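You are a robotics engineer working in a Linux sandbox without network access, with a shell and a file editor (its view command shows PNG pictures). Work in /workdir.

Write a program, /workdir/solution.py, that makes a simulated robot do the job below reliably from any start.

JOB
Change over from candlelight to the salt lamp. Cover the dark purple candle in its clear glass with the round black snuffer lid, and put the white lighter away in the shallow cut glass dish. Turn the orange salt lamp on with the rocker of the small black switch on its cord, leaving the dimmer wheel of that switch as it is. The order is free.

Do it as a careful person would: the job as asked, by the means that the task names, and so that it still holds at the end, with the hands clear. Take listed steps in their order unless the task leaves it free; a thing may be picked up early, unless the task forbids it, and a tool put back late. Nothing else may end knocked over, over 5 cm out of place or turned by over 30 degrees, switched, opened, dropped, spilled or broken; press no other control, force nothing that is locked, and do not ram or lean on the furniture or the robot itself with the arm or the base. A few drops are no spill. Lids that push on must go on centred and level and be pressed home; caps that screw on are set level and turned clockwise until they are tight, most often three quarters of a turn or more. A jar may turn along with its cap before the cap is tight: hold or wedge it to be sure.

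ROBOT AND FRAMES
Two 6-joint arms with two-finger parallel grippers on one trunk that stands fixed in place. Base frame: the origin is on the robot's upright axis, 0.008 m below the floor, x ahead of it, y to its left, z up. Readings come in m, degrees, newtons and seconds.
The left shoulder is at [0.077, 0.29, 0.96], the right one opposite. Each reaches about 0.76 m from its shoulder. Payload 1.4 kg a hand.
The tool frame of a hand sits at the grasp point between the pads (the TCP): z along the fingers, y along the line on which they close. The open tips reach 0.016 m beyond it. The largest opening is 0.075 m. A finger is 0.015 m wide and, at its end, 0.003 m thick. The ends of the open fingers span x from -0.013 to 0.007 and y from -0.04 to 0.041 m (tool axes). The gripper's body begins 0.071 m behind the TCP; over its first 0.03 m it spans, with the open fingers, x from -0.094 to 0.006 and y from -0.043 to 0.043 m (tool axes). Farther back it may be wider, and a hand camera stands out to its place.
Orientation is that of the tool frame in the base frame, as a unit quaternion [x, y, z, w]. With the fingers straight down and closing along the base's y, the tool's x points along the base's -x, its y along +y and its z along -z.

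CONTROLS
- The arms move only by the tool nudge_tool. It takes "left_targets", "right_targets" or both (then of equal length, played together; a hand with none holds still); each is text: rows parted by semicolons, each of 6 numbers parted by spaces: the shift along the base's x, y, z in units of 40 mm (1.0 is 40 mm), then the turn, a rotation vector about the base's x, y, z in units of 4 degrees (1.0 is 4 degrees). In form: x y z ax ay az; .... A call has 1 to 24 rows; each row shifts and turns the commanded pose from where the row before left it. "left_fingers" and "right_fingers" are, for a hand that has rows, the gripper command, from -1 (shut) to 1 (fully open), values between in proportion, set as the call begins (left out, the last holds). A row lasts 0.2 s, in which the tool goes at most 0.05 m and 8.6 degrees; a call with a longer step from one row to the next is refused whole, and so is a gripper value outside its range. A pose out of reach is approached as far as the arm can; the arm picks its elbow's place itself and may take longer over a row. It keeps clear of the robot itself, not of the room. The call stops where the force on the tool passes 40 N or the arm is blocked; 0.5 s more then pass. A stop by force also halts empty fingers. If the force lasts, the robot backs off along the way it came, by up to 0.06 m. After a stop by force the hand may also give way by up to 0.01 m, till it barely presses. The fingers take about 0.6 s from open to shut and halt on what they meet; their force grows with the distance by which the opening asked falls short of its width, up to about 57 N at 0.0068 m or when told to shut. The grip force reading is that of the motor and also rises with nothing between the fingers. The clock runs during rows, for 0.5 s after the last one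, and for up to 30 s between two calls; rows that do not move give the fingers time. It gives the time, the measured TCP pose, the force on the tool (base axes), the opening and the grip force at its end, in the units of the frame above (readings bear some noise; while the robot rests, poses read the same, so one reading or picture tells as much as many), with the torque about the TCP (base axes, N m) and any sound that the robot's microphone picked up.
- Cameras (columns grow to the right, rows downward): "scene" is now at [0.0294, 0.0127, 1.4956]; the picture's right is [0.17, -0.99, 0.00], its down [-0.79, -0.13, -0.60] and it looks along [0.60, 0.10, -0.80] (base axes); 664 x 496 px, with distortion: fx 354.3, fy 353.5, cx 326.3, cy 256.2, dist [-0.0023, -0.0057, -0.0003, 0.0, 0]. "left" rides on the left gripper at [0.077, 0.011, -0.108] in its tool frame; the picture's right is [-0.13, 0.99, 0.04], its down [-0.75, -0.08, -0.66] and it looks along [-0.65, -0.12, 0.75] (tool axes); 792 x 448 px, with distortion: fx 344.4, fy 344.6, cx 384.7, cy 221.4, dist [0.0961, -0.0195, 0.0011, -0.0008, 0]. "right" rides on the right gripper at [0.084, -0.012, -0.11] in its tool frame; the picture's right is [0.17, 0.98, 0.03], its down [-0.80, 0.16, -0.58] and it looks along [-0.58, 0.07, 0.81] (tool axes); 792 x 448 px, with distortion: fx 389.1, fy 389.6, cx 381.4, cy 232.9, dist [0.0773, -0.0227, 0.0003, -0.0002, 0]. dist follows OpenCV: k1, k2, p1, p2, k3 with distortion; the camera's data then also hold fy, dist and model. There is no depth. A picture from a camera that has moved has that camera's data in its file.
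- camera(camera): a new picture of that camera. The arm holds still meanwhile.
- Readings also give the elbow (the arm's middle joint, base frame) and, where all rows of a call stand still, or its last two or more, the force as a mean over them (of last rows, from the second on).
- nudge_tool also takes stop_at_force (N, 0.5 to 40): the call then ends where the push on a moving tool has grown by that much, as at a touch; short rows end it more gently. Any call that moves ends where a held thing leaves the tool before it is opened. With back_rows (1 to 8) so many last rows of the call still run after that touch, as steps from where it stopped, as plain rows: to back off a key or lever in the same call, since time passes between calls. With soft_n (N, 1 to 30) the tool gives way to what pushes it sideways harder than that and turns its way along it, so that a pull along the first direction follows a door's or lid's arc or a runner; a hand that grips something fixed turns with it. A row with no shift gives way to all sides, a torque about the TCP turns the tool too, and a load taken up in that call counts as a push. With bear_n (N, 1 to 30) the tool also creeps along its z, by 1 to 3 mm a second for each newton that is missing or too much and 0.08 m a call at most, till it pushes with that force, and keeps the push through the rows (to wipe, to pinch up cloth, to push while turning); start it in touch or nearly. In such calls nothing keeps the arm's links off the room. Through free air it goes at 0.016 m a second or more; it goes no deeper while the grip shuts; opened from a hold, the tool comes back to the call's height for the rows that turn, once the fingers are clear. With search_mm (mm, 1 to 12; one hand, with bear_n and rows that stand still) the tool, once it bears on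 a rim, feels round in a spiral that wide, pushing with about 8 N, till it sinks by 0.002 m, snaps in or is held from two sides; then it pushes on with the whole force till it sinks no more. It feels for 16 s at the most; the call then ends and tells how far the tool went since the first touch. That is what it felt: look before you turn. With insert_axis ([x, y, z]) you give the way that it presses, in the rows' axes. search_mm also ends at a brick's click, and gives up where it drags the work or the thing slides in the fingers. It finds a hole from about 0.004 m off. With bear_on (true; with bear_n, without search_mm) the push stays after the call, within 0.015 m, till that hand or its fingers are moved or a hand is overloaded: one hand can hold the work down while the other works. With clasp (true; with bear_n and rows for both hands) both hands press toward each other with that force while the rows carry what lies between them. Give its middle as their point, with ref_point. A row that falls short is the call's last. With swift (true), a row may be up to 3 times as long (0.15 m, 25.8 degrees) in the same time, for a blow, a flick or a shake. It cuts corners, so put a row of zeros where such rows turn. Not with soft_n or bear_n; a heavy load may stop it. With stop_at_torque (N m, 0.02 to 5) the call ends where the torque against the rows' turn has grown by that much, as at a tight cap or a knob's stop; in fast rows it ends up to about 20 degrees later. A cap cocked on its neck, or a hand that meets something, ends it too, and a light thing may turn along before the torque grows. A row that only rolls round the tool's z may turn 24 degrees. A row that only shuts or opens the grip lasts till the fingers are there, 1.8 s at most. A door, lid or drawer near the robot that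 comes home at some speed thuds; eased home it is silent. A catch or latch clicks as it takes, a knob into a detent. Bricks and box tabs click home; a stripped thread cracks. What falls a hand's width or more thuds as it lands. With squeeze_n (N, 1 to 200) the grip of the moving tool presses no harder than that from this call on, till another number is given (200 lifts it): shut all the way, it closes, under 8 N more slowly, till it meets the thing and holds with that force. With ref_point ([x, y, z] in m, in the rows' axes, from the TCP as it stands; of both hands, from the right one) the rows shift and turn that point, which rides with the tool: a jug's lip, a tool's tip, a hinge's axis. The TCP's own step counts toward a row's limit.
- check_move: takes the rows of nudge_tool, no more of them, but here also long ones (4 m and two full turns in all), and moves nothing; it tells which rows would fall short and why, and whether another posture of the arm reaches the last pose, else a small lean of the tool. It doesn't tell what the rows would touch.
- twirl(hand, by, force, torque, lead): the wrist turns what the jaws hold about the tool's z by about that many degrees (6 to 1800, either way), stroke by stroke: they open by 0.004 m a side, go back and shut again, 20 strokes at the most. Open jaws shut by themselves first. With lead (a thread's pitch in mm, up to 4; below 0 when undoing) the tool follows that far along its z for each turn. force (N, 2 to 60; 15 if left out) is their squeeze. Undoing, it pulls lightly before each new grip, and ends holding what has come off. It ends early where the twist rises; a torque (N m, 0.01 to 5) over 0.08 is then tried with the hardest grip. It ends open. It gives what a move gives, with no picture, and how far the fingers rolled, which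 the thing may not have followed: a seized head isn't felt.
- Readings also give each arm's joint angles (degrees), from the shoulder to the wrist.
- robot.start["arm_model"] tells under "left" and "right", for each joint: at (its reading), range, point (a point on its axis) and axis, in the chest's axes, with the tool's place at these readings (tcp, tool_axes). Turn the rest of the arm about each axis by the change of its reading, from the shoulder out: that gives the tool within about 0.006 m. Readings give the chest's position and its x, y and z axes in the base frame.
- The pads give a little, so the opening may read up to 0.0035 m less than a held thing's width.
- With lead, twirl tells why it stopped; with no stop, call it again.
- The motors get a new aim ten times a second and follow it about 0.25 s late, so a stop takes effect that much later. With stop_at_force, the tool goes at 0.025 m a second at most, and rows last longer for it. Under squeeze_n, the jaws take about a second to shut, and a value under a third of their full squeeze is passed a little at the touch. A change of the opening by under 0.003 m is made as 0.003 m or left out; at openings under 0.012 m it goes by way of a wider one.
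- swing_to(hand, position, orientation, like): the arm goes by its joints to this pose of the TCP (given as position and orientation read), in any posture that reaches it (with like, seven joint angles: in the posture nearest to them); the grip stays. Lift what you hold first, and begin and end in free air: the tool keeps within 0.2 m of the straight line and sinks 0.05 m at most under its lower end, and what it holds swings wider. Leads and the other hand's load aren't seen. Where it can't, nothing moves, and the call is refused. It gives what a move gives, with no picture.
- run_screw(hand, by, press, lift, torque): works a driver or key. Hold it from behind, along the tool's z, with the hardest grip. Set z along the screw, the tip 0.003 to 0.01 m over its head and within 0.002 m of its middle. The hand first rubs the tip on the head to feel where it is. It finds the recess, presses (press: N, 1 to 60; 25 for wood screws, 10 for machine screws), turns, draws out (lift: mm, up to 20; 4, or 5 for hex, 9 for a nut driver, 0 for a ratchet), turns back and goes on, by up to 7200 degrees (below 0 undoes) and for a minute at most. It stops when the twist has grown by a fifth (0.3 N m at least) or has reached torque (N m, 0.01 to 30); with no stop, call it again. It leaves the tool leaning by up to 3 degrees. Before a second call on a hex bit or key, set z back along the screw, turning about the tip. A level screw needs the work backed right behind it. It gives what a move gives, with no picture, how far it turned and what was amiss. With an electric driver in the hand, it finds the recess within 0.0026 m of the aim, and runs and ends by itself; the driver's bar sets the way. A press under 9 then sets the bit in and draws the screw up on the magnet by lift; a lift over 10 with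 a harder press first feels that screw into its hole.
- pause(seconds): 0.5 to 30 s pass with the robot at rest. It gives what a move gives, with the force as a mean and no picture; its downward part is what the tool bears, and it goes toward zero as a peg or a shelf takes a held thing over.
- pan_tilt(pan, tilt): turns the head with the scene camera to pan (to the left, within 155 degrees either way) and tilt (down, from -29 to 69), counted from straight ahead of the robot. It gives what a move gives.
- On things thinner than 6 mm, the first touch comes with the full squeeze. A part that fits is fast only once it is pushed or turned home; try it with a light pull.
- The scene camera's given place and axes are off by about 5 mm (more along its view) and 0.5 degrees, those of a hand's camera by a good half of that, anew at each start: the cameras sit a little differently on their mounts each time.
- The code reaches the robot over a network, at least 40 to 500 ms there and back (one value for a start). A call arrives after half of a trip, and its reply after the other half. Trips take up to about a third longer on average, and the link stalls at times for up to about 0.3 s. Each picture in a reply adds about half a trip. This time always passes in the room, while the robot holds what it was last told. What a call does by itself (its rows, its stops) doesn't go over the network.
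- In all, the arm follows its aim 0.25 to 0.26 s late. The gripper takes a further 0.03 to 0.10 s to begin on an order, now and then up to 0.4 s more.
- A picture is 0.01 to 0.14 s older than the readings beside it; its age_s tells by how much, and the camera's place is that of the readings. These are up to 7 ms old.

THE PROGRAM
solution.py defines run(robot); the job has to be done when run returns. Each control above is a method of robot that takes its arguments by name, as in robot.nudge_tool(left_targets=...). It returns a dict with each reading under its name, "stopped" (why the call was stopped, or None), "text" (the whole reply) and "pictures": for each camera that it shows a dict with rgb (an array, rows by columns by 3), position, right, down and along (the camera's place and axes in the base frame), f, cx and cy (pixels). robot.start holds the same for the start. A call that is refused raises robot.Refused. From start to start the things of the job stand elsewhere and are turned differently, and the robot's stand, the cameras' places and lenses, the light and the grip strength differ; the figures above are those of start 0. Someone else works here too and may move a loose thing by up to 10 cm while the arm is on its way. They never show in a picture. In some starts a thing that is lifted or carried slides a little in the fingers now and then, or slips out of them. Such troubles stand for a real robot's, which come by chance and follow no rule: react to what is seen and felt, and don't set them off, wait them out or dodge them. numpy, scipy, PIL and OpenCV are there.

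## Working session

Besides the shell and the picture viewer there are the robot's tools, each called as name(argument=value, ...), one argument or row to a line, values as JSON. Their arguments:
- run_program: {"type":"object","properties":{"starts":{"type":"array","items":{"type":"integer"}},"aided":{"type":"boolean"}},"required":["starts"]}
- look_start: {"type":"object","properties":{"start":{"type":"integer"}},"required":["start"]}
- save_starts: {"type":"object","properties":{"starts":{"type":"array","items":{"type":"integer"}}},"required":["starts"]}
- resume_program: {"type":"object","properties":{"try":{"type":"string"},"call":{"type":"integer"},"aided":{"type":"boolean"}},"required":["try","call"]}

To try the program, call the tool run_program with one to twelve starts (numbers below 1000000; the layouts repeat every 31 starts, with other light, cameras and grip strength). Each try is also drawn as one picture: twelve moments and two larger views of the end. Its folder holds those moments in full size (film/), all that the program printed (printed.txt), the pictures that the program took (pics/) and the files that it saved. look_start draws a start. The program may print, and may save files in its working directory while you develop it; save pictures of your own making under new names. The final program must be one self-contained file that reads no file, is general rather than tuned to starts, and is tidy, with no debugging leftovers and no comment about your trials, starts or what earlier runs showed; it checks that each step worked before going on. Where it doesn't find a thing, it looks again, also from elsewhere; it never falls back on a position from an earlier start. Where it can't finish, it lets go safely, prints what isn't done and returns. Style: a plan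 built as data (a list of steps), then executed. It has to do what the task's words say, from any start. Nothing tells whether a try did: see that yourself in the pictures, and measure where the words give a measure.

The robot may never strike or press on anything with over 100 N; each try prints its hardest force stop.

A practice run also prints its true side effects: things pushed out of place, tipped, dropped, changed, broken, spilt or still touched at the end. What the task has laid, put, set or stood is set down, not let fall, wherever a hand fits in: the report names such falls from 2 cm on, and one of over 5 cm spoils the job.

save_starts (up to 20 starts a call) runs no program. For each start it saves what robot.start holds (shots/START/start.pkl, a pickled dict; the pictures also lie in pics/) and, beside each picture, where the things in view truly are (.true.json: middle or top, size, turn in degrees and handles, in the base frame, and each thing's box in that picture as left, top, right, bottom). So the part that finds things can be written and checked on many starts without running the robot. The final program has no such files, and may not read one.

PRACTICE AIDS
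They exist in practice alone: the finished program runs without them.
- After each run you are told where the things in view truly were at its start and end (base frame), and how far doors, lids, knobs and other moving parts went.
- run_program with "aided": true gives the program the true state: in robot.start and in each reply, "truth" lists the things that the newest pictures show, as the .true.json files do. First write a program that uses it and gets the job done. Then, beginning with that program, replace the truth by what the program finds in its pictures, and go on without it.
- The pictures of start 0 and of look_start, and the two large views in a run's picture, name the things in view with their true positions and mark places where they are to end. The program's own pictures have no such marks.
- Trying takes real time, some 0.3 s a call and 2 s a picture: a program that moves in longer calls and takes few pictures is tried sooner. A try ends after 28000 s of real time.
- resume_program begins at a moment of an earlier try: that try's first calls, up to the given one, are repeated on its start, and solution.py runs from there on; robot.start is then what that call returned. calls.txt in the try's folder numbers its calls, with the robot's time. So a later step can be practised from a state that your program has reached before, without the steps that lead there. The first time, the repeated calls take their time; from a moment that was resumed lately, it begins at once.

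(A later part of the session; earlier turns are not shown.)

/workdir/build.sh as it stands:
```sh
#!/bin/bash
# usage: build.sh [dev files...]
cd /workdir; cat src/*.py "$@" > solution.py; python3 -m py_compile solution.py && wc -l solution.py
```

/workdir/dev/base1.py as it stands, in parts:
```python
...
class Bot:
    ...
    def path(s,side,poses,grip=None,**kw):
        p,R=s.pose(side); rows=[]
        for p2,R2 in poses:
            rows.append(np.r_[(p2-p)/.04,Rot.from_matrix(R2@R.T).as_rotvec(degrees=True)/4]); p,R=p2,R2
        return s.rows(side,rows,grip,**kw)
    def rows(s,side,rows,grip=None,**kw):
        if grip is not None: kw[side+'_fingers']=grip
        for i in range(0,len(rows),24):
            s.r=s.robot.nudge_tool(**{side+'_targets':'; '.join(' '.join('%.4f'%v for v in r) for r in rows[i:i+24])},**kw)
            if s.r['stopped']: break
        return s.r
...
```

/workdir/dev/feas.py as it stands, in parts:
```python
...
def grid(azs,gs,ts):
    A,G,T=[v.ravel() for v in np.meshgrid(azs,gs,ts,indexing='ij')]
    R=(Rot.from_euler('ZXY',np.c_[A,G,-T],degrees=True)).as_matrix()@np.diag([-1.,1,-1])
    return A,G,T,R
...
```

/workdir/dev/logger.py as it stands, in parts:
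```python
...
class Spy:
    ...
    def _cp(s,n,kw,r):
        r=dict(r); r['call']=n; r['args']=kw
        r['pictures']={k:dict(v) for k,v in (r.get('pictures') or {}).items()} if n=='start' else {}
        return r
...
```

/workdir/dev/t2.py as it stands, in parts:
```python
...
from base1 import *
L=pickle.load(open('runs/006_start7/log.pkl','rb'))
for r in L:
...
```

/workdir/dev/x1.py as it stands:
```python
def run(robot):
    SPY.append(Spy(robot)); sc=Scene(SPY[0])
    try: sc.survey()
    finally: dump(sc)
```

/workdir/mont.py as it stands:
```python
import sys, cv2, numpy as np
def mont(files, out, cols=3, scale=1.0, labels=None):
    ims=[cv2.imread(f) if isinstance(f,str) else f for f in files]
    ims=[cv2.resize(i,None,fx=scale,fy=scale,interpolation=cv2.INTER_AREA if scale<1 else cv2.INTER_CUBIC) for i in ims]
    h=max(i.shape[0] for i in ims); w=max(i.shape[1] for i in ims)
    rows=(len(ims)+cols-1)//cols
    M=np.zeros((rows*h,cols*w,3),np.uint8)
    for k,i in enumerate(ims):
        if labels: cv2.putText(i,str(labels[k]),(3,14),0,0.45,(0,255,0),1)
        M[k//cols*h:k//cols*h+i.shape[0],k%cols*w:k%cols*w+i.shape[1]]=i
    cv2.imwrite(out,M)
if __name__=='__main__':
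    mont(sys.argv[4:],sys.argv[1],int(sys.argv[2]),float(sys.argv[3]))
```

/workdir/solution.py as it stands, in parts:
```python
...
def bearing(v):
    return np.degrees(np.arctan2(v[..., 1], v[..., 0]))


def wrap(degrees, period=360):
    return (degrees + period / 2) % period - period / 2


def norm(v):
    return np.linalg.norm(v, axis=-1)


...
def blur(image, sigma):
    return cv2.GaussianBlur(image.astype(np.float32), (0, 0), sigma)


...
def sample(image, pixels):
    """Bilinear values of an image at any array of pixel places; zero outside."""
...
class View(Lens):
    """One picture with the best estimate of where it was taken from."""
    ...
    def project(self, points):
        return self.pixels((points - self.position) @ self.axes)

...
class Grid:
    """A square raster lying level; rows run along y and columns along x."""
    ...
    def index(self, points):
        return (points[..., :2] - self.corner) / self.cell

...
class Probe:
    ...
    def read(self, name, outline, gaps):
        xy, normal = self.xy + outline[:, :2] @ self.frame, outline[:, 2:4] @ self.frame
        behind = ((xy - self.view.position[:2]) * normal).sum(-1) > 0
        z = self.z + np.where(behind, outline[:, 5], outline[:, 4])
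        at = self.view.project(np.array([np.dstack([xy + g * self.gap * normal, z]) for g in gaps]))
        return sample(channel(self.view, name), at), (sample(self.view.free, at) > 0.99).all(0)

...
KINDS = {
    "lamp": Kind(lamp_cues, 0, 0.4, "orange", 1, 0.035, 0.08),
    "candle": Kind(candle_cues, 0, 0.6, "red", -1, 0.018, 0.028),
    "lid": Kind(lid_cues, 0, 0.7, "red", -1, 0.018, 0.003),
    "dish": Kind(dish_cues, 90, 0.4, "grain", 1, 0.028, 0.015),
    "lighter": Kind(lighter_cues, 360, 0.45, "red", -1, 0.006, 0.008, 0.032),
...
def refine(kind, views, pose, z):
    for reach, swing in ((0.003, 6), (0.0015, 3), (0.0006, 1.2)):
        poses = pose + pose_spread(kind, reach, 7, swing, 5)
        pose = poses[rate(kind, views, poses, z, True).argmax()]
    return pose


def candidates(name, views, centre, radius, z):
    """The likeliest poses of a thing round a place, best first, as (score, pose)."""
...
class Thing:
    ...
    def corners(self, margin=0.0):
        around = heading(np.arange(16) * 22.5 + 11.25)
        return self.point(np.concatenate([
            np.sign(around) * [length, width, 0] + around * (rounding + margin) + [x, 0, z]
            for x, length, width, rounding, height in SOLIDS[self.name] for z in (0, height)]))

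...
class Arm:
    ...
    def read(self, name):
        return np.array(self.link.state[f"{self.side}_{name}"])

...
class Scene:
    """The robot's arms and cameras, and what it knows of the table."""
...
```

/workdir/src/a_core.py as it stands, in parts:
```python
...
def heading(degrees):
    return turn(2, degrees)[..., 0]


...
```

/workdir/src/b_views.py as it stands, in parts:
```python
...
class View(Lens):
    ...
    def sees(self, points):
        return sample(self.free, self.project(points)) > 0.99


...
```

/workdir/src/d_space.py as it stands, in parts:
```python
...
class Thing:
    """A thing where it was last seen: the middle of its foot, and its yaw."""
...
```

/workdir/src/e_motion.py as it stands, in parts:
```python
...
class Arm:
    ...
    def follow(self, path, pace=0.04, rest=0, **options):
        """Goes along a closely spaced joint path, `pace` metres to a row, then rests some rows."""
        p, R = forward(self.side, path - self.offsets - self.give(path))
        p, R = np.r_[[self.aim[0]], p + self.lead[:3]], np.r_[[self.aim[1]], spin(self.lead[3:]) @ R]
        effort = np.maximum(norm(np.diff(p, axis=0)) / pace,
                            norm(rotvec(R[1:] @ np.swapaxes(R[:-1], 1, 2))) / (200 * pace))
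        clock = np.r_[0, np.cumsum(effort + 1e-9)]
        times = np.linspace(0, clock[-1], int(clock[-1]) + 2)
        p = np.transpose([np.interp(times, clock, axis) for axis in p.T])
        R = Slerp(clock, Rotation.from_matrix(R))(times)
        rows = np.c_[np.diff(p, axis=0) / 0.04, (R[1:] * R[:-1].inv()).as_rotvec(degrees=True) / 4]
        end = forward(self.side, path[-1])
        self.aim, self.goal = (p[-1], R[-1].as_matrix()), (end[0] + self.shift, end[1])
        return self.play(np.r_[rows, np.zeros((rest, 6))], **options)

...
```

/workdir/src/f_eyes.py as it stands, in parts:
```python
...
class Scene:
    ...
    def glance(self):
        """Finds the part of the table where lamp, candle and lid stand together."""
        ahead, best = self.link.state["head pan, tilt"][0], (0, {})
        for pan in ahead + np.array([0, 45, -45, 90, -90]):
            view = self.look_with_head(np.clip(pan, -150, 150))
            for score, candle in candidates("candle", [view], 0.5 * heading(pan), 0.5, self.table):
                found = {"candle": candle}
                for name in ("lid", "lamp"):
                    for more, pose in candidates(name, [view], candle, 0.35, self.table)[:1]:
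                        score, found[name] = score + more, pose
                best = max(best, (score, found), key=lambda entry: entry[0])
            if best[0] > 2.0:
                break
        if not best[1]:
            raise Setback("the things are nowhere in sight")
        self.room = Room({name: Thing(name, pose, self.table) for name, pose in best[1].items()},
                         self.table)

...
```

run_program(
  starts=[20,24,30,42,46,50,60,79],
  aided=true,
)

```text
start 20: the program ran to its end; ended at 37 s after 20 calls; force stops 0; side effects: none; picture: runs/009_start20/film.png
truly, at the start (base frame, m): candle snuffer lid middle [0.406, -0.425, 0.78], turned 83.0 degrees; glass candle middle [0.28, -0.561, 0.805], turned -32.0 degrees; lighter middle [0.394, -0.584, 0.773], turned 1.0 degrees; cut glass dish middle [0.296, -0.409, 0.778], turned 82.0 degrees; lipstick cap middle [0.344, -0.315, 0.816], turned -153.0 degrees; lipstick middle [0.344, -0.315, 0.8], turned -153.0 degrees; lipstick cap middle [0.365, -0.262, 0.816], turned 177.0 degrees; lipstick cap middle [0.409, -0.303, 0.816], turned -152.0 degrees; lipstick middle [0.365, -0.262, 0.8], turned 177.0 degrees; lipstick middle [0.409, -0.303, 0.8], turned -152.0 degrees; eyeshadow pot lid middle [0.488, -0.441, 0.787], turned -151.0 degrees; eyeshadow pot middle [0.488, -0.441, 0.778], turned -151.0 degrees; palette lid middle [0.511, -0.317, 0.778], turned to -0.0 degrees (shut 0.0, open 135.0); eyeshadow palette middle [0.511, -0.317, 0.771], turned -140.0 degrees; makeup sponge middle [0.507, -0.519, 0.786]; nail polish cap middle [0.55, -0.477, 0.804], turned 162.0 degrees
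truly, at the end (base frame, m): candle snuffer lid middle [0.406, -0.425, 0.78], turned 83.0 degrees; glass candle middle [0.28, -0.561, 0.805], turned -32.0 degrees; lighter middle [0.394, -0.584, 0.773], turned 1.0 degrees; cut glass dish middle [0.296, -0.409, 0.778], turned 82.0 degrees; salt lamp switch middle [0.265, -0.745, 0.781], turned to -12.0 degrees (shut -12.0, open 12.0); lipstick cap middle [0.344, -0.315, 0.816], turned -153.0 degrees; lipstick cap middle [0.409, -0.303, 0.816], turned -152.0 degrees; lipstick cap middle [0.365, -0.262, 0.816], turned 177.0 degrees; lipstick middle [0.344, -0.315, 0.8], turned -153.0 degrees; lipstick middle [0.409, -0.303, 0.8], turned -152.0 degrees; lipstick middle [0.365, -0.262, 0.8], turned 177.0 degrees; eyeshadow pot lid middle [0.488, -0.441, 0.787], turned -151.0 degrees; eyeshadow pot middle [0.488, -0.441, 0.778], turned -151.0 degrees; palette lid middle [0.511, -0.317, 0.778], turned to -0.0 degrees (shut 0.0, open 135.0); nail polish cap middle [0.55, -0.477, 0.804], turned 162.0 degrees; eyeshadow palette middle [0.511, -0.317, 0.771], turned -140.0 degrees
truly, parts that move: palette lid turns from 0 (shut) to 135 (open) degrees: -0 at the start, -0 to -0 on the way, -0 at the end; lighter button slides from 0 (shut) to 4 (open) mm: -0 at the start, -0 to -0 on the way, -0 at the end; salt lamp switch turns from -12 (shut) to 12 (open) degrees: -12 at the start, -12 to -12 on the way, -12 at the end; dimmer dial turns from -120 (shut) to 120 (open) degrees: 120 at the start, 120 to 120 on the way, 120 at the end

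start 24: the program ran to its end; ended at 59 s after 36 calls; force stops 0; side effects: none; picture: runs/009_start24/film.png
truly, at the start (base frame, m): candle snuffer lid middle [0.522, 0.021, 0.782], turned -99.0 degrees; glass candle middle [0.642, -0.088, 0.808], turned 39.0 degrees; lighter middle [0.719, -0.043, 0.775], turned 12.0 degrees; cut glass dish middle [0.631, 0.066, 0.78], turned -147.0 degrees; lipstick cap middle [0.434, 0.067, 0.819], turned -177.0 degrees; lipstick cap middle [0.468, 0.135, 0.819], turned -149.0 degrees; lipstick middle [0.434, 0.067, 0.802], turned -177.0 degrees; lipstick middle [0.468, 0.135, 0.802], turned -149.0 degrees; lipstick cap middle [0.534, 0.091, 0.819], turned -140.0 degrees; lipstick middle [0.534, 0.091, 0.802], turned -140.0 degrees; palette lid middle [0.58, 0.237, 0.78], turned to -0.0 degrees (shut 0.0, open 135.0); eyeshadow palette middle [0.58, 0.237, 0.773], turned -74.0 degrees; eyeshadow pot lid middle [0.671, 0.164, 0.789], turned -134.0 degrees; eyeshadow pot middle [0.671, 0.164, 0.78], turned -134.0 degrees; swatch card middle [0.658, 0.309, 0.77], turned -128.0 degrees
truly, at the end (base frame, m): candle snuffer lid middle [0.522, 0.021, 0.782], turned -99.0 degrees; glass candle middle [0.642, -0.088, 0.808], turned 39.0 degrees; lighter middle [0.719, -0.043, 0.775], turned 12.0 degrees; cut glass dish middle [0.631, 0.066, 0.78], turned -147.0 degrees; salt lamp switch middle [0.763, -0.228, 0.784], turned to -12.0 degrees (shut -12.0, open 12.0); lipstick cap middle [0.434, 0.067, 0.819], turned -177.0 degrees; lipstick cap middle [0.534, 0.091, 0.819], turned -140.0 degrees; lipstick cap middle [0.468, 0.135, 0.819], turned -149.0 degrees; lipstick middle [0.434, 0.067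, 0.802], turned -177.0 degrees; lipstick middle [0.534, 0.091, 0.802], turned -140.0 degrees; lipstick middle [0.468, 0.135, 0.802], turned -149.0 degrees; palette lid middle [0.58, 0.237, 0.78], turned to -0.0 degrees (shut 0.0, open 135.0); eyeshadow pot lid middle [0.671, 0.164, 0.789], turned -134.0 degrees; eyeshadow palette middle [0.58, 0.237, 0.773], turned -74.0 degrees; eyeshadow pot middle [0.671, 0.164, 0.78], turned -134.0 degrees; nail polish cap middle [0.729, 0.162, 0.807], turned -146.0 degrees
truly, parts that move: palette lid turns from 0 (shut) to 135 (open) degrees: -0 at the start, -0 to -0 on the way, -0 at the end; salt lamp switch turns from -12 (shut) to 12 (open) degrees: -12 at the start, -12 to -12 on the way, -12 at the end; dimmer dial turns from -120 (shut) to 120 (open) degrees: 120 at the start, 120 to 120 on the way, 120 at the end; lighter button slides from 0 (shut) to 4 (open) mm: -0 at the start, -0 to -0 on the way, -0 at the end

start 30: the program ran to its end; ended at 69 s after 36 calls; force stops 0; side effects: none; picture: runs/009_start30/film.png
truly, at the start (base frame, m): candle snuffer lid middle [0.668, 0.093, 0.779], turned 126.0 degrees; glass candle middle [0.595, -0.042, 0.804], turned -122.0 degrees; lighter middle [0.729, -0.016, 0.772], turned -24.0 degrees; cut glass dish middle [0.54, 0.029, 0.777], turned -136.0 degrees; salt lamp switch middle [0.784, -0.238, 0.78], turned to -12.0 degrees (shut -12.0, open 12.0); lipstick cap middle [0.466, 0.126, 0.815], turned -166.0 degrees; lipstick middle [0.466, 0.126, 0.799], turned -166.0 degrees; lipstick cap middle [0.533, 0.15, 0.815], turned -113.0 degrees; lipstick middle [0.533, 0.15, 0.799], turned -113.0 degrees; lipstick cap middle [0.591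, 0.105, 0.815], turned -120.0 degrees; lipstick middle [0.591, 0.105, 0.799], turned -120.0 degrees; palette lid middle [0.599, 0.213, 0.777], turned to -0.0 degrees (shut 0.0, open 135.0); eyeshadow palette middle [0.599, 0.213, 0.77], turned -31.0 degrees; dimmer dial middle [0.763, -0.216, 0.784], turned to 120.0 degrees (shut -120.0, open 120.0); eyeshadow pot lid middle [0.71, 0.172, 0.786], turned -177.0 degrees; eyeshadow pot middle [0.71, 0.172, 0.777], turned -177.0 degrees
truly, at the end (base frame, m): candle snuffer lid middle [0.668, 0.093, 0.779], turned 126.0 degrees; glass candle middle [0.595, -0.042, 0.804], turned -122.0 degrees; lighter middle [0.729, -0.016, 0.772], turned -24.0 degrees; cut glass dish middle [0.54, 0.029, 0.777], turned -136.0 degrees; salt lamp switch middle [0.784, -0.238, 0.78], turned to -12.0 degrees (shut -12.0, open 12.0); lipstick cap middle [0.466, 0.126, 0.815], turned -166.0 degrees; lipstick middle [0.466, 0.126, 0.799], turned -166.0 degrees; lipstick cap middle [0.533, 0.15, 0.815], turned -113.0 degrees; lipstick middle [0.533, 0.15, 0.799], turned -113.0 degrees; lipstick cap middle [0.591, 0.105, 0.815], turned -120.0 degrees; lipstick middle [0.591, 0.105, 0.799], turned -120.0 degrees; palette lid middle [0.599, 0.213, 0.777], turned to -0.0 degrees (shut 0.0, open 135.0); eyeshadow palette middle [0.599, 0.213, 0.77], turned -31.0 degrees
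truly, parts that move: salt lamp switch turns from -12 (shut) to 12 (open) degrees: -12 at the start, -12 to -12 on the way, -12 at the end; palette lid turns from 0 (shut) to 135 (open) degrees: -0 at the start, -0 to -0 on the way, -0 at the end; dimmer dial turns from -120 (shut) to 120 (open) degrees: 120 at the start, 120 to 120 on the way, 120 at the end; lighter button slides from 0 (shut) to 4 (open) mm: -0 at the start, -0 to -0 on the way, -0 at the end

start 42: the program crashed; ended at 39 s after 22 calls; force stops 0; side effects: none; picture: runs/009_start42/film.png
truly, at the start (base frame, m): candle snuffer lid middle [0.411, 0.214, 0.77], turned 113.0 degrees; glass candle middle [0.476, 0.136, 0.795], turned -61.0 degrees; lighter middle [0.604, 0.135, 0.763], turned 39.0 degrees; cut glass dish middle [0.548, 0.246, 0.768], turned -140.0 degrees; salt lamp switch middle [0.657, -0.059, 0.772], turned to -12.0 degrees (shut -12.0, open 12.0); lipstick cap middle [0.357, 0.341, 0.807], turned -129.0 degrees; lipstick cap middle [0.418, 0.3, 0.807], turned -139.0 degrees; lipstick middle [0.357, 0.341, 0.79], turned -129.0 degrees; lipstick middle [0.418, 0.3, 0.79], turned -139.0 degrees; lipstick cap middle [0.446, 0.335, 0.807], turned -94.0 degrees; lipstick middle [0.446, 0.335, 0.79], turned -94.0 degrees; palette lid middle [0.523, 0.39, 0.768], turned to -0.0 degrees (shut 0.0, open 135.0); eyeshadow palette middle [0.523, 0.39, 0.761], turned -73.0 degrees; eyeshadow pot lid middle [0.597, 0.339, 0.777], turned -139.0 degrees; eyeshadow pot middle [0.597, 0.339, 0.768], turned -139.0 degrees; lighter button middle [0.636, 0.154, 0.763], slid to -0.0 (shut 0.0, open 0.004)
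truly, at the end (base frame, m): candle snuffer lid middle [0.411, 0.214, 0.77], turned 113.0 degrees; glass candle middle [0.476, 0.136, 0.795], turned -61.0 degrees; lighter middle [0.604, 0.135, 0.763], turned 39.0 degrees; cut glass dish middle [0.548, 0.246, 0.768], turned -140.0 degrees; salt lamp switch middle [0.657, -0.059, 0.772], turned to -12.0 degrees (shut -12.0, open 12.0); lipstick cap middle [0.357, 0.341, 0.807], turned -129.0 degrees; lipstick middle [0.357, 0.341, 0.79], turned -129.0 degrees; lipstick cap middle [0.418, 0.3, 0.807], turned -139.0 degrees; lipstick cap middle [0.446, 0.335, 0.807], turned -94.0 degrees; lipstick middle [0.418, 0.3, 0.79], turned -139.0 degrees; palette lid middle [0.523, 0.39, 0.768], turned to -0.0 degrees (shut 0.0, open 135.0); eyeshadow palette middle [0.523, 0.39, 0.761], turned -73.0 degrees; eyeshadow pot lid middle [0.597, 0.339, 0.777], turned -139.0 degrees; eyeshadow pot middle [0.597, 0.339, 0.768], turned -139.0 degrees; nail polish cap middle [0.655, 0.333, 0.795], turned -151.0 degrees
truly, parts that move: salt lamp switch turns from -12 (shut) to 12 (open) degrees: -12 at the start, -12 to -12 on the way, -12 at the end; palette lid turns from 0 (shut) to 135 (open) degrees: -0 at the start, -0 to -0 on the way, -0 at the end; lighter button slides from 0 (shut) to 4 (open) mm: -0 at the start, -0 to -0 on the way, -0 at the end; dimmer dial turns from -120 (shut) to 120 (open) degrees: 120 at the start, 120 to 120 on the way, 120 at the end
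Traceback (most recent call last):
  File "solution.py", line 1099, in run
    try: sc.survey()
         ~~~~~~~~~^^
  File "solution.py", line 1062, in survey
    own = self.look_around(arm, targets, 7, 0.3)
  File "solution.py", line 1048, in look_around
    arm.travel(self.room, posture)
    ~~~~~~~~~~^^^^^^^^^^^^^^^^^^^^
  File "solution.py", line 938, in travel
    self.follow(path[1:], pace, rest=1)
    ~~~~~~~~~~~^^^^^^^^^^^^^^^^^^^^^^^^
  File "solution.py", line 876, in follow
    return self.play(np.r_[rows, np.zeros((rest, 6))], **options)
           ~~~~~~~~~^^^^^^^^^^^^^^^^^^^^^^^^^^^^^^^^^^^^^^^^^^^^^
  File "solution.py", line 887, in play
    raise Setback(f"the {self.side} arm was stopped: {reply['stopped']}")
<run_path>.Setback: the right arm was stopped: stopped in row 7 (right hand): the arm was blocked; the commanded pose is now the measured one

start 46: the program ran to its end; ended at 55 s after 36 calls; force stops 0; side effects: none; picture: runs/009_start46/film.png
truly, at the start (base frame, m): candle snuffer lid middle [0.486, -0.073, 0.767], turned 47.0 degrees; glass candle middle [0.582, -0.113, 0.792], turned 168.0 degrees; lighter middle [0.643, -0.098, 0.76], turned -60.0 degrees; cut glass dish middle [0.555, 0.043, 0.765], turned -137.0 degrees; salt lamp switch middle [0.661, -0.263, 0.769], turned to -12.0 degrees (shut -12.0, open 12.0); lipstick cap middle [0.397, 0.024, 0.804], turned -144.0 degrees; lipstick middle [0.397, 0.024, 0.787], turned -144.0 degrees; lipstick cap middle [0.445, 0.106, 0.804], turned -174.0 degrees; lipstick cap middle [0.455, 0.038, 0.804], turned -123.0 degrees; lipstick middle [0.445, 0.106, 0.787], turned -174.0 degrees; lipstick middle [0.455, 0.038, 0.787], turned -123.0 degrees;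 palette lid middle [0.533, 0.233, 0.765], turned to -0.0 degrees (shut 0.0, open 135.0); dimmer dial middle [0.641, -0.239, 0.773], turned to 120.0 degrees (shut -120.0, open 120.0); eyeshadow palette middle [0.533, 0.233, 0.758], turned -65.0 degrees; cord switch middle [0.651, -0.251, 0.761], turned 129.0 degrees; lighter button middle [0.656, -0.133, 0.76], slid to -0.0 (shut 0.0, open 0.004)
truly, at the end (base frame, m): candle snuffer lid middle [0.486, -0.073, 0.767], turned 47.0 degrees; glass candle middle [0.582, -0.113, 0.792], turned 168.0 degrees; lighter middle [0.643, -0.098, 0.76], turned -60.0 degrees; cut glass dish middle [0.555, 0.043, 0.765], turned -137.0 degrees; salt lamp switch middle [0.661, -0.263, 0.769], turned to -12.0 degrees (shut -12.0, open 12.0); lipstick cap middle [0.455, 0.038, 0.804], turned -123.0 degrees; lipstick cap middle [0.397, 0.024, 0.804], turned -144.0 degrees; lipstick cap middle [0.445, 0.106, 0.804], turned -174.0 degrees; lipstick middle [0.455, 0.038, 0.787], turned -123.0 degrees; lipstick middle [0.397, 0.024, 0.787], turned -144.0 degrees; lipstick middle [0.445, 0.106, 0.787], turned -174.0 degrees; nail polish cap middle [0.674, 0.128, 0.792], turned -153.0 degrees; makeup sponge middle [0.673, 0.068, 0.773]; eyeshadow pot lid middle [0.626, 0.176, 0.774], turned -149.0 degrees; palette lid middle [0.533, 0.233, 0.765], turned to -0.0 degrees (shut 0.0, open 135.0); eyeshadow pot middle [0.626, 0.176, 0.765], turned -149.0 degrees
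truly, parts that move: salt lamp switch turns from -12 (shut) to 12 (open) degrees: -12 at the start, -12 to -12 on the way, -12 at the end; palette lid turns from 0 (shut) to 135 (open) degrees: -0 at the start, -0 to -0 on the way, -0 at the end; dimmer dial turns from -120 (shut) to 120 (open) degrees: 120 at the start, 120 to 120 on the way, 120 at the end; lighter button slides from 0 (shut) to 4 (open) mm: -0 at the start, -0 to -0 on the way, -0 at the end; sliding window slides from 0 (shut) to 400 (open) mm: 0 at the start, 0 to 0 on the way, 0 at the end

start 50: the program ran to its end; ended at 32 s after 20 calls; force stops 0; side effects: none; picture: runs/009_start50/film.png
truly, at the start (base frame, m): candle snuffer lid middle [0.427, -0.257, 0.782], turned -17.0 degrees; glass candle middle [0.449, -0.418, 0.807], turned 9.0 degrees; lighter middle [0.609, -0.372, 0.775], turned -143.0 degrees; cut glass dish middle [0.575, -0.291, 0.78], turned -165.0 degrees; salt lamp switch middle [0.493, -0.609, 0.783], turned to -12.0 degrees (shut -12.0, open 12.0); lipstick cap middle [0.425, -0.159, 0.818], turned 149.0 degrees; lipstick middle [0.425, -0.159, 0.802], turned 149.0 degrees; lipstick cap middle [0.474, -0.127, 0.818], turned -114.0 degrees; lipstick middle [0.474, -0.127, 0.802], turned -114.0 degrees; dimmer dial middle [0.489, -0.578, 0.787], turned to 120.0 degrees (shut -120.0, open 120.0); cord switch middle [0.491, -0.593, 0.776], turned 97.0 degrees; lighter button middle [0.575, -0.39, 0.775], slid to -0.0 (shut 0.0, open 0.004); lipstick cap middle [0.545, -0.161, 0.818], turned 168.0 degrees; salt lamp middle [0.592, -0.599, 0.865], turned 96.0 degrees; lipstick middle [0.545, -0.161, 0.802], turned 168.0 degrees; salt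 lamp lead middle [0.53, -0.643, 0.774]
truly, at the end (base frame, m): candle snuffer lid middle [0.427, -0.257, 0.782], turned -17.0 degrees; glass candle middle [0.449, -0.418, 0.807], turned 9.0 degrees; lighter middle [0.609, -0.372, 0.775], turned -143.0 degrees; cut glass dish middle [0.575, -0.291, 0.78], turned -165.0 degrees; salt lamp switch middle [0.493, -0.609, 0.783], turned to -12.0 degrees (shut -12.0, open 12.0); lipstick cap middle [0.425, -0.159, 0.818], turned 149.0 degrees; lipstick middle [0.425, -0.159, 0.802], turned 149.0 degrees; lipstick cap middle [0.474, -0.127, 0.818], turned -114.0 degrees; lipstick cap middle [0.545, -0.161, 0.818], turned 168.0 degrees; lipstick middle [0.474, -0.127, 0.802], turned -114.0 degrees; lipstick middle [0.545, -0.161, 0.802], turned 168.0 degrees; lighter button middle [0.575, -0.39, 0.775], slid to -0.0 (shut 0.0, open 0.004)
truly, parts that move: salt lamp switch turns from -12 (shut) to 12 (open) degrees: -12 at the start, -12 to -12 on the way, -12 at the end; dimmer dial turns from -120 (shut) to 120 (open) degrees: 120 at the start, 120 to 120 on the way, 120 at the end; lighter button slides from 0 (shut) to 4 (open) mm: -0 at the start, -0 to -0 on the way, -0 at the end

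start 60: the program ran to its end; ended at 33 s after 20 calls; force stops 0; side effects: none; picture: runs/009_start60/film.png
truly, at the start (base frame, m): candle snuffer lid middle [0.374, 0.403, 0.774], turned -13.0 degrees; glass candle middle [0.505, 0.46, 0.799], turned 63.0 degrees; lighter middle [0.437, 0.462, 0.766], turned -100.0 degrees; cut glass dish middle [0.314, 0.509, 0.772], turned 167.0 degrees; salt lamp switch middle [0.66, 0.447, 0.775], turned to -12.0 degrees (shut -12.0, open 12.0); lipstick cap middle [0.266, 0.402, 0.81], turned -88.0 degrees; lipstick middle [0.266, 0.402, 0.794], turned -88.0 degrees; lighter button middle [0.424, 0.427, 0.766], slid to -0.0 (shut 0.0, open 0.004); eyeshadow pot lid middle [0.31, 0.615, 0.781], turned -61.0 degrees; eyeshadow pot middle [0.31, 0.615, 0.771], turned -61.0 degrees; makeup sponge middle [0.389, 0.638, 0.78]; glass lid middle [0.504, 0.615, 0.831], turned -45.0 degrees; cotton swab middle [0.496, 0.614, 0.792], turned -83.0 degrees; cotton swab middle [0.489, 0.62, 0.795], turned -105.0 degrees; cotton swab middle [0.493, 0.618, 0.795], turned -106.0 degrees; cotton swab middle [0.498, 0.616, 0.795], turned -106.0 degrees
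truly, at the end (base frame, m): candle snuffer lid middle [0.374, 0.403, 0.774], turned -13.0 degrees; glass candle middle [0.505, 0.46, 0.799], turned 63.0 degrees; lighter middle [0.437, 0.462, 0.766], turned -100.0 degrees; cut glass dish middle [0.314, 0.509, 0.772], turned 167.0 degrees; salt lamp switch middle [0.66, 0.447, 0.775], turned to -12.0 degrees (shut -12.0, open 12.0); glass lid middle [0.504, 0.615, 0.831], turned -45.0 degrees; cotton swab middle [0.489, 0.62, 0.795], turned -105.0 degrees; cotton swab middle [0.493, 0.618, 0.795], turned -106.0 degrees; cotton swab middle [0.49, 0.613, 0.792], turned -83.0 degrees; cotton swab middle [0.498, 0.616, 0.795], turned -106.0 degrees; cotton swab middle [0.504, 0.615, 0.797], turned -106.0 degrees; cotton swab middle [0.496, 0.614, 0.792], turned -83.0 degrees; cotton swab middle [0.501, 0.614, 0.792], turned -83.0 degrees; cotton swab middle [0.511, 0.613, 0.795], turned -107.0 degrees; cotton swab middle [0.507, 0.615, 0.792], turned -83.0 degrees; cotton pad middle [0.504, 0.615, 0.789], turned 105.0 degrees
truly, parts that move: salt lamp switch turns from -12 (shut) to 12 (open) degrees: -12 at the start, -12 to -12 on the way, -12 at the end; lighter button slides from 0 (shut) to 4 (open) mm: -0 at the start, -0 to -0 on the way, -0 at the end; palette lid turns from 0 (shut) to 135 (open) degrees: -0 at the start, -0 to -0 on the way, -0 at the end; dimmer dial turns from -120 (shut) to 120 (open) degrees: 120 at the start, 120 to 120 on the way, 120 at the end

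start 79: the program ran to its end; ended at 58 s after 37 calls; force stops 0; side effects: none; picture: runs/009_start79/film.png
truly, at the start (base frame, m): candle snuffer lid middle [0.528, 0.12, 0.779], turned 171.0 degrees; glass candle middle [0.615, 0.074, 0.804], turned 47.0 degrees; lighter middle [0.717, 0.067, 0.772], turned -34.0 degrees; cut glass dish middle [0.623, 0.209, 0.777], turned -143.0 degrees; lipstick cap middle [0.452, 0.204, 0.815], turned -116.0 degrees; lipstick middle [0.452, 0.204, 0.799], turned -116.0 degrees; lipstick cap middle [0.458, 0.288, 0.815], turned 177.0 degrees; lipstick middle [0.458, 0.288, 0.799], turned 177.0 degrees; lipstick cap middle [0.544, 0.258, 0.815], turned -149.0 degrees; lipstick middle [0.544, 0.258, 0.799], turned -149.0 degrees
truly, at the end (base frame, m): candle snuffer lid middle [0.528, 0.12, 0.779], turned 171.0 degrees; glass candle middle [0.615, 0.074, 0.804], turned 47.0 degrees; lighter middle [0.717, 0.067, 0.772], turned -34.0 degrees; cut glass dish middle [0.623, 0.209, 0.777], turned -143.0 degrees; salt lamp switch middle [0.732, -0.109, 0.78], turned to -12.0 degrees (shut -12.0, open 12.0); lipstick cap middle [0.458, 0.288, 0.815], turned 177.0 degrees; lipstick cap middle [0.452, 0.204, 0.815], turned -116.0 degrees; lipstick middle [0.458, 0.288, 0.799], turned 177.0 degrees; lipstick middle [0.452, 0.204, 0.799], turned -116.0 degrees; lipstick cap middle [0.544, 0.258, 0.815], turned -149.0 degrees; lipstick middle [0.544, 0.258, 0.799], turned -149.0 degrees; palette lid middle [0.617, 0.344, 0.777], turned to -0.0 degrees (shut 0.0, open 135.0); eyeshadow palette middle [0.617, 0.344, 0.77], turned -85.0 degrees
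truly, parts that move: salt lamp switch turns from -12 (shut) to 12 (open) degrees: -12 at the start, -12 to -12 on the way, -12 at the end; dimmer dial turns from -120 (shut) to 120 (open) degrees: 120 at the start, 120 to 120 on the way, 120 at the end; palette lid turns from 0 (shut) to 135 (open) degrees: -0 at the start, -0 to -0 on the way, -0 at the end; lighter button slides from 0 (shut) to 4 (open) mm: -0 at the start, -0 to -0 on the way, -0 at the end
```

```bash
cd /workdir
cat > dev/lib.py <<'EOF'
import glob,pickle,sys,time,os,warnings
sys.path.insert(0,'/workdir')
from mont import mont
for f in sorted(glob.glob('/workdir/src/*.py')): exec(compile(open(f).read(),f,'exec'))
np.set_printoptions(precision=4,suppress=True,linewidth=170)
NAMES=dict(lamp='salt lamp',candle='glass candle',lid='candle snuffer lid',dish='cut glass dish',lighter='lighter',switch='cord switch')
def truepose(T,n):
    if n in('switch','lamp'):
        if 'salt lamp switch' not in T: return None
        t=T['salt lamp switch']; a=np.array(t['axis'][:2]); u=np.array([-a[1],a[0]]); o=np.array(t['pivot'][:2])
        return np.r_[o+.016*u,bearing(u)] if n=='switch' else np.r_[o+.103*a+.02*u,0]
    t=T[NAMES[n]]; return np.r_[t['centre'][:2],t['yaw']]
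class Fake:
    Refused=RuntimeError
    def __init__(s,start): s.start=start
def truth_at(log,n):
    T={}
    for r in log[:n+1]: T.update({t['name']:t for t in r.get('truth') or []})
    return T
def load(run):
    d=pickle.load(open(run+'/log.pkl','rb')); V=[]
    for e in d['views']:
        v=View.__new__(View); v.__dict__.update(e); v.rgb=cv2.imdecode(v.rgb,1)
        v.free=np.unpackbits(v.free)[:v.shape[0]*v.shape[1]].reshape(v.shape).astype(np.float32)
        v.light=blur(v.rgb@np.float32([0.4,0.45,0.15]),0.6); V.append(v)
    sc=Scene(Fake(d['log'][0])); sc.calibration.fix=d['fix']; sc.calibration.table=d['table']
    for a in sc.arms: a.camera.place=d['place'][a.side]
    sc.workers=[a for a in sc.arms if a.side in d['workers']]
    sc.calibration.views=[V[i] for i in d['survey']]; sc.V=V; sc.d=d; sc.log=d['log']
    n=sc.calibration.views[-1].ncall if d['survey'] else 0
    for r in sc.log[1:n+1]: sc.link.state.update({k:x for k,x in r.items() if k!='pictures'})
    sc.T=truth_at(sc.log,n)
    return sc
def ortho(v,g,z):
    at=v.project(g.at(z)); return sample(v.rgb,at)[...,::-1].astype(np.float32),sample(v.free,at)>.99
def median_ortho(V,g,z):
    tot=0;n=1e-6
    for v in V:
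        o,m=ortho(v,g,z); tot=tot+o*m[...,None]; n=n+m[...,None]
    return (tot/n).astype(np.uint8)
def show_room(room,V,half=.4):
    g=Grid(room.centre,half,.005/4); im=median_ortho(V,g,room.table)
    H=sample(room.heights.astype(np.float32),np.round(room.grid.index(g.xy)))
    col=cv2.applyColorMap((np.minimum(H,.22)/.22*255).astype(np.uint8),cv2.COLORMAP_JET); m=(H>0)&(H<.5); im[m]=col[m]; im[H>.5]//=2
    top=(sample(room.inland,room.grid.index(g.xy))>.001).astype(np.uint8)
    cv2.drawContours(im,cv2.findContours(top,0,1)[0],-1,(255,255,255))
    for t in room.things.values(): cv2.polylines(im,[cv2.convexHull(g.index(t.corners()).astype(np.int32))],True,(0,255,0))
    return im,g
def crop(v,p,half=.06,size=160):
    at=v.project(np.asarray(p,float)); r=half*v.focal[0]/norm(p-v.position); s=size/2/r
    return cv2.warpAffine(v.rgb[...,::-1].copy(),np.array([[s,0,size/2-s*at[0]],[0,s,size/2-s*at[1]]]),(size,size),flags=cv2.INTER_CUBIC)
EOF
cat > dev/t5.py <<'EOF'
exec(open('dev/lib.py').read())
def check(T,V,c,rad,z,tol=.015):
    out=''
    for n,k in KINDS.items():
        tp=truepose(T,n)
        if tp is None: continue
        C=candidates(n,V,c,rad,z)
        good=[(s,p) for s,p in C if norm(p[:2]-tp[:2])<tol*(2 if n=='lamp' else 1)]; bad=[(s,p) for s,p in C if norm(p[:2]-tp[:2])>=.03]
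        if good:
            p=refine(k,V,good[0][1],z); e=(p-tp)
            out+=' %s %.2f/%.2f (%3.0f %3.0f%s)'%(n[:3],good[0][0],bad[0][0] if bad else 0,e[0]*1000,e[1]*1000,' %2.0f'%wrap(e[2],k.period) if k.period else '')
        else: out+=' %s MISS/%.2f'%(n[:3],bad[0][0] if bad else 0)
    return out
if __name__=='__main__':
  for run in sys.argv[1:]:
    sc=load(run); c=np.mean([p[:2] for p,z in sc.d['things'].values()],0)
    print(run.split('start')[1],'dz %.0f'%((sc.table-sc.T['glass candle']['foot_top_z'][0])*1000),'glance',[int(norm((p-truepose(sc.T,n))[:2])*1000) for n,(p,z) in sc.d['things'].items()],check(sc.T,sc.calibration.views,c,.35,sc.table))
EOF
python3 dev/t5.py runs/00[89]_*
```

```text
27 dz 5 glance [10, 8, 12]  lam 0.82/0.64 ( -6 -10) can 0.94/0.53 ( -8  -8) lid 0.93/0.79 ( -7  -6) dis 0.88/0.74 ( -6  -8  1) lig 0.96/0.67 ( -7  -5  1) swi MISS/0.68
9 dz 1 glance [5, 4, 264]  lam 0.82/0.71 (-11   0) can 0.89/0.44 ( -5   0) lid 0.93/0.59 ( -5   0) dis 0.67/0.39 ( -8  -1 -0) lig 0.84/0.46 ( -6   1  1) swi 0.73/0.68 ( -5   0 -2)
20 dz 4 glance [185, 5, 1]  lam 0.73/0.69 (  2   2) can 0.92/0.58 ( -1   2) lid 0.94/0.66 ( -2   3) dis 0.86/0.64 ( -3   2  4) lig 0.91/0.57 ( -0   2  2) swi 0.66/0.69 (  1  10 -7)
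24 dz -4 glance [16, 12, 14]  lam 0.80/0.67 (-17  -1) can 0.92/0.49 (-12  -2) lid 0.93/0.66 (-12  -3) dis MISS/0.79 lig 0.62/0.50 (-14  -2  2) swi 0.77/0.64 (-14  -2 -2)
30 dz 1 glance [12, 12, 12]  lam 0.82/0.43 (-15   1) can 0.94/0.44 ( -5  -1) lid 0.95/0.65 ( -6  -1) dis 0.82/0.59 ( -7  -2 -0) lig 0.82/0.53 ( -6  -1 -1) swi 0.85/0.68 ( -8  -0 -1)Traceback (most recent call last):
  File "/workdir/dev/t5.py", line 17, in <module>
    print(run.split('start')[1],'dz %.0f'%((sc.table-sc.T['glass candle']['foot_top_z'][0])*1000),'glance',[int(norm((p-truepose(sc.T,n))[:2])*1000) for n,(p,z) in sc.d['things'].items()],check(sc.T,sc.calibration.views,c,.35,sc.table))
                                                                                                                                                                                            ~~~~~^^^^^^^^^^^^^^^^^^^^^^^^^^^^^^^^^^^^^^^^^^
  File "/workdir/dev/t5.py", line 7, in check
    C=candidates(n,V,c,rad,z)
  File "/workdir/src/c_things.py", line 191, in candidates
    seeds = blob_seeds(kind, views, centre, radius, z)
  File "/workdir/src/c_things.py", line 177, in blob_seeds
    return grid.xy[peaks][np.argsort(-response[peaks])][:int(6 + 70 * radius)]
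                                      ~~~~~~~~^^^^^^^
TypeError: 'float' object is not subscriptable
```

```bash
cd /workdir && cat > dev/calls.py <<'EOF'
import pickle,sys,numpy as np
d=pickle.load(open(sys.argv[1]+'/log.pkl','rb')); L=d['log']; a=int(sys.argv[2]); b=int(sys.argv[3]) if len(sys.argv)>3 else None
for i,r in list(enumerate(L))[a:b]:
    if r['call']=='nudge_tool':
        s='left' if 'left_targets' in r['args'] else 'right'; rows=np.array([[float(x) for x in w.split()] for w in r['args'][s+'_targets'].split(';')])
        print(i,r['t'],s[0],len(rows),(rows.sum(0)[:3]*40).round(1),r[s+'_position'],[x for k,x in enumerate(r[s+'_joint angles']) if k!=2],r[s+'_force'],r[s+'_opening'],r['stopped'] or '',[ (k,r[k]) for k in r if 'sound' in k or 'heard' in k] or '')
    else: print(i,r['call'],r['args'])
EOF
python3 dev/calls.py runs/009_start42 -7; ls runs/009_start42/film; python3 mont.py v/a.png 3 0.7 $(ls runs/009_start42/film/* | tail -3)
```

```text
16 camera {'camera': 'left'}
17 28.2 l 7 [116.  -29.1   2.6] [0.3707, 0.2447, 1.036] [20.0, -4.3, 98.5, 66.0, 95.1, -64.1] [-1.9, 2.1, -1.6] 0.075  
18 camera {'camera': 'left'}
19 31.1 l 9 [ -25.6 -154.4   92.8] [0.348, 0.0884, 1.1292] [51.0, 5.7, 71.2, 84.1, 107.0, -93.5] [-0.3, 2.1, -2.2] 0.075  
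20 camera {'camera': 'left'}
21 36.1 l 20 [ -72.4  221.1 -106.2] [0.2768, 0.3097, 1.0255] [-2.2, -9.9, 102.3, 78.4, 90.3, -0.4] [1.2, -1.4, 2.9] 0.075  
22 38.5 r 24 [292.2 267.8 185.4] [0.1662, -0.5121, 1.0455] [-57.3, -9.4, 97.8, 78.0, 93.8, -18.7] [-0.9, -0.3, -0.7] 0.075 stopped in row 7 (right hand): the arm was blocked; the commanded pose is now the measured one 
00_0s.png
01_9s.png
02_9s.png
03_10s.png
04_12s.png
05_19s.png
06_19s.png
07_26s.png
08_31s.png
09_36s.png
10_36s.png
11_39s.png
```

View /workdir/v/a.png

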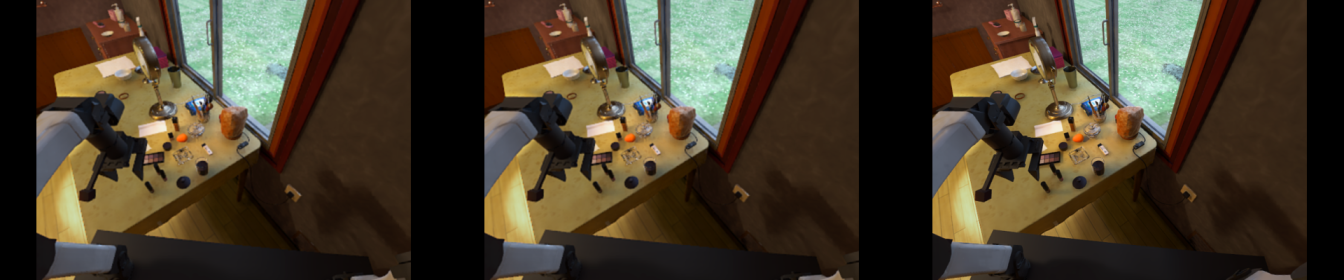

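```bash
cd /workdir && python3 - <<'EOF'
import pickle
L=pickle.load(open('runs/009_start42/log.pkl','rb'))['log']
print(L[22]['args']['right_targets'].split(';')[:9]); print(L[21]['right_position'],L[21]['right_joint angles']); print(L[22]['text'][:300])
EOF
tail -3 runs/009_start42/calls.txt | cut -c1-150; cat runs/009_start42/printed.txt | head -3; python3 dev/t5.py runs/009_start{46,50,60,79}
```

```text
['0.3230 0.0202 0.0687 -0.2670 0.3668 1.9204', ' 0.3052 -0.0464 0.1288 -0.3555 0.2642 1.9252', ' 0.3230 -0.0286 0.1354 -0.3716 0.2583 1.9229', ' 0.3369 -0.0119 0.1409 -0.3856 0.2528 1.9209', ' 0.3533 0.0118 0.1479 -0.4041 0.2449 1.9181', ' 0.3656 0.0336 0.1537 -0.4201 0.2372 1.9157', ' 0.3790 0.0635 0.1610 -0.4407 0.2262 1.9123', ' 0.3881 0.0903 0.1670 -0.4583 0.2157 1.9094', ' 0.3967 0.1261 0.1745 -0.4806 0.2008 1.9055']
[0.0989, -0.5105, 1.0222] [-79.4, -10.5, 0.0, 103.6, 77.9, 90.4, 0.7]
t: 38.5
left_position: [0.2767, 0.3096, 1.0257]
left_orientation: [-0.015, 0.997, 0.005, 0.081]
left_force: [-1.3, -1.3, -0.4]
left_ft_torque: [0.01, 0.02, -0.03]
left_opening: 0.075
left_gripper_force: 0.1
left_joint angles: [-2.2, -10.0, 0.0, 102.3, 78.4, 90.3, -0.4]
left_elbow: [0.0341, 0.299, 1.
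20 31.2 s camera
21 36.1 s nudge_tool
22 38.5 s nudge_tool
Traceback (most recent call last):
46 dz 4 glance [3, 3, 1]  lam 0.77/0.70 (-15  -2) can 0.91/0.48 (-11  -2) lid 0.93/0.73 (-10  -2) dis 0.76/0.60 (-11  -3 -1) lig 0.71/0.50 (-10  -2 -2) swi 0.79/0.67 (-11  -2 -1)
50 dz 5 glance [12, 11, 273]  lam 0.62/0.60 ( -6   6) can 0.90/0.55 ( -3   1) lid 0.92/0.54 ( -3   0) dis 0.92/0.50 ( -6   1 -1) lig 0.94/0.51 ( -4  -1 -1) swi 0.84/0.55 ( -4   1 -1)
60 dz 5 glance [5, 2, 25]  lam 0.78/0.57 (-13  -6) can 0.91/0.60 (-10  -2) lid 0.98/0.70 ( -9  -2) dis 0.93/0.50 (-10  -5 -0) lig 0.96/0.58 (-10  -2 -1) swi 0.73/0.65 (-10  -2  0)
79 dz -3 glance [13, 10, 289]  lam 0.68/0.55 ( -7   2) can 0.95/0.41 ( -2   2) lid 0.96/0.64 ( -2   2) dis 0.67/0.40 ( -5  -2  2) lig 0.75/0.43 ( -1   2 -2) swi 0.82/0.54 ( -2   2 -1)
```

```bash
cd /workdir && sed -i 's|/ (200 \* pace))|/ (150 * pace))|' src/e_motion.py && cat > dev/t7.py <<'EOF'
exec(open('dev/lib.py').read())
ims=[]
for run in sys.argv[1:]:
    sc=load(run); v=sc.V[0]; v.position,v.axes=v.given; pan=sc.log[0]['head pan, tilt'][0]
    im=v.rgb[...,::-1].copy(); im[v.free<.5]//=3
    for n,col in(('candle',(255,0,255)),('lid',(255,255,0)),('lamp',(0,255,0))):
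        for s,p in candidates(n,[v],.5*heading(pan),.5,.76)[:2]:
            h=cv2.convexHull(v.project(Thing(n,p,.76).corners()).astype(np.int32)); cv2.polylines(im,[h],True,col); cv2.putText(im,'%.2f'%s,h[0,0].tolist(),0,.4,col)
    ims.append(im[60:420,90:570])
mont(ims,'v/a.png',3,1)
EOF
python3 dev/t7.py runs/008_start9 runs/009_start{20,24,50,79,60}
```

```text
(no output)
```

View /workdir/v/a.png

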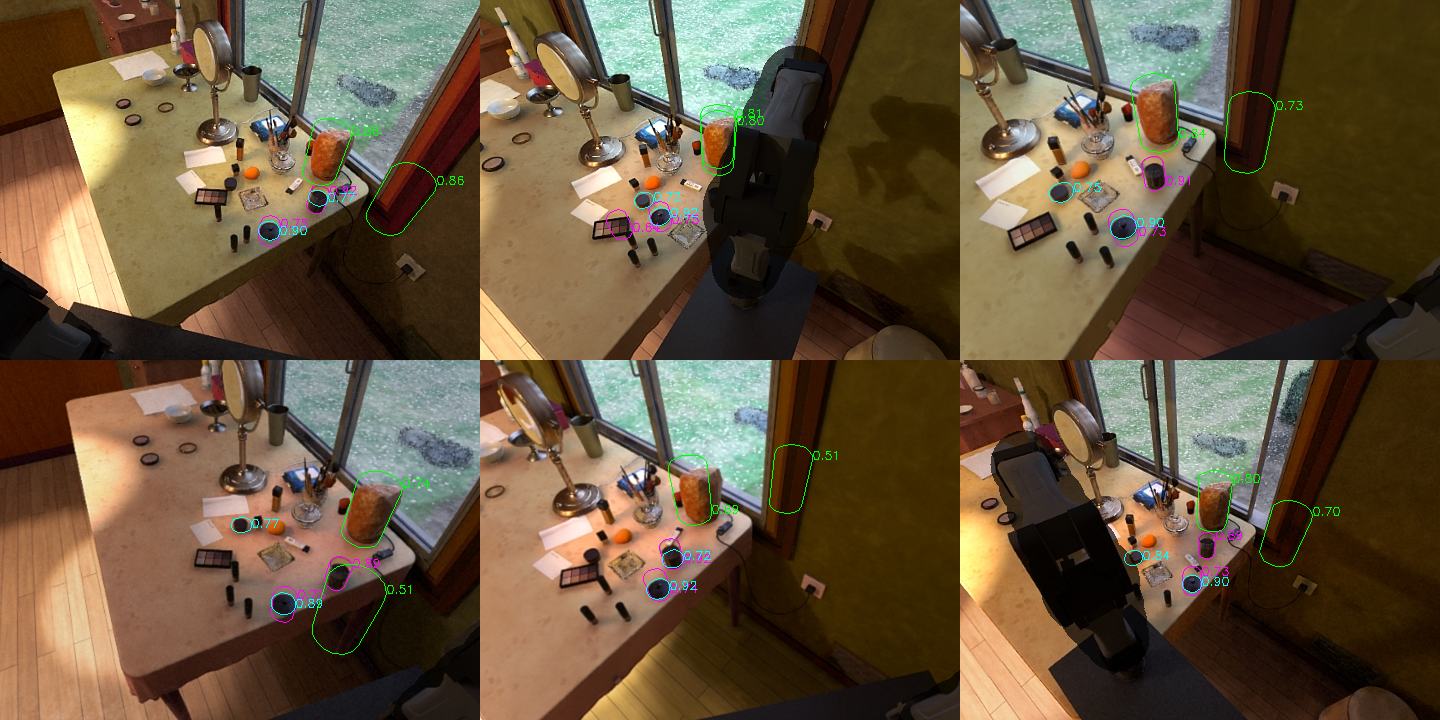

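```bash
cd /workdir && cat > dev/t8.py <<'EOF'
exec(open('dev/lib.py').read())
ims=[];n=sys.argv[1]
for run in sys.argv[2:]:
    sc=load(run); V=sc.calibration.views
    lid=refine(KINDS['lid'],V,candidates('lid',V,truepose(sc.T,'lid'),.03,sc.table)[0][1],sc.table); off=(lid-truepose(sc.T,'lid'))*[1,1,0]
    t=Thing(n,truepose(sc.T,n)+off,sc.table); p=t.foot+[0,0,.01]
    W=sorted([v for v in V if v.sees(p)],key=lambda v:norm(v.position-p))[:8]
    ims+=[crop(v,p,.06,180) for v in W]+[np.zeros((180,180,3),np.uint8)]*(8-len(W))
mont(ims,'v/a.png',8,1)
EOF
python3 dev/t8.py switch runs/008_start{9,27} runs/009_start{20,24,50,79,60}
```

```text
(no output)
```

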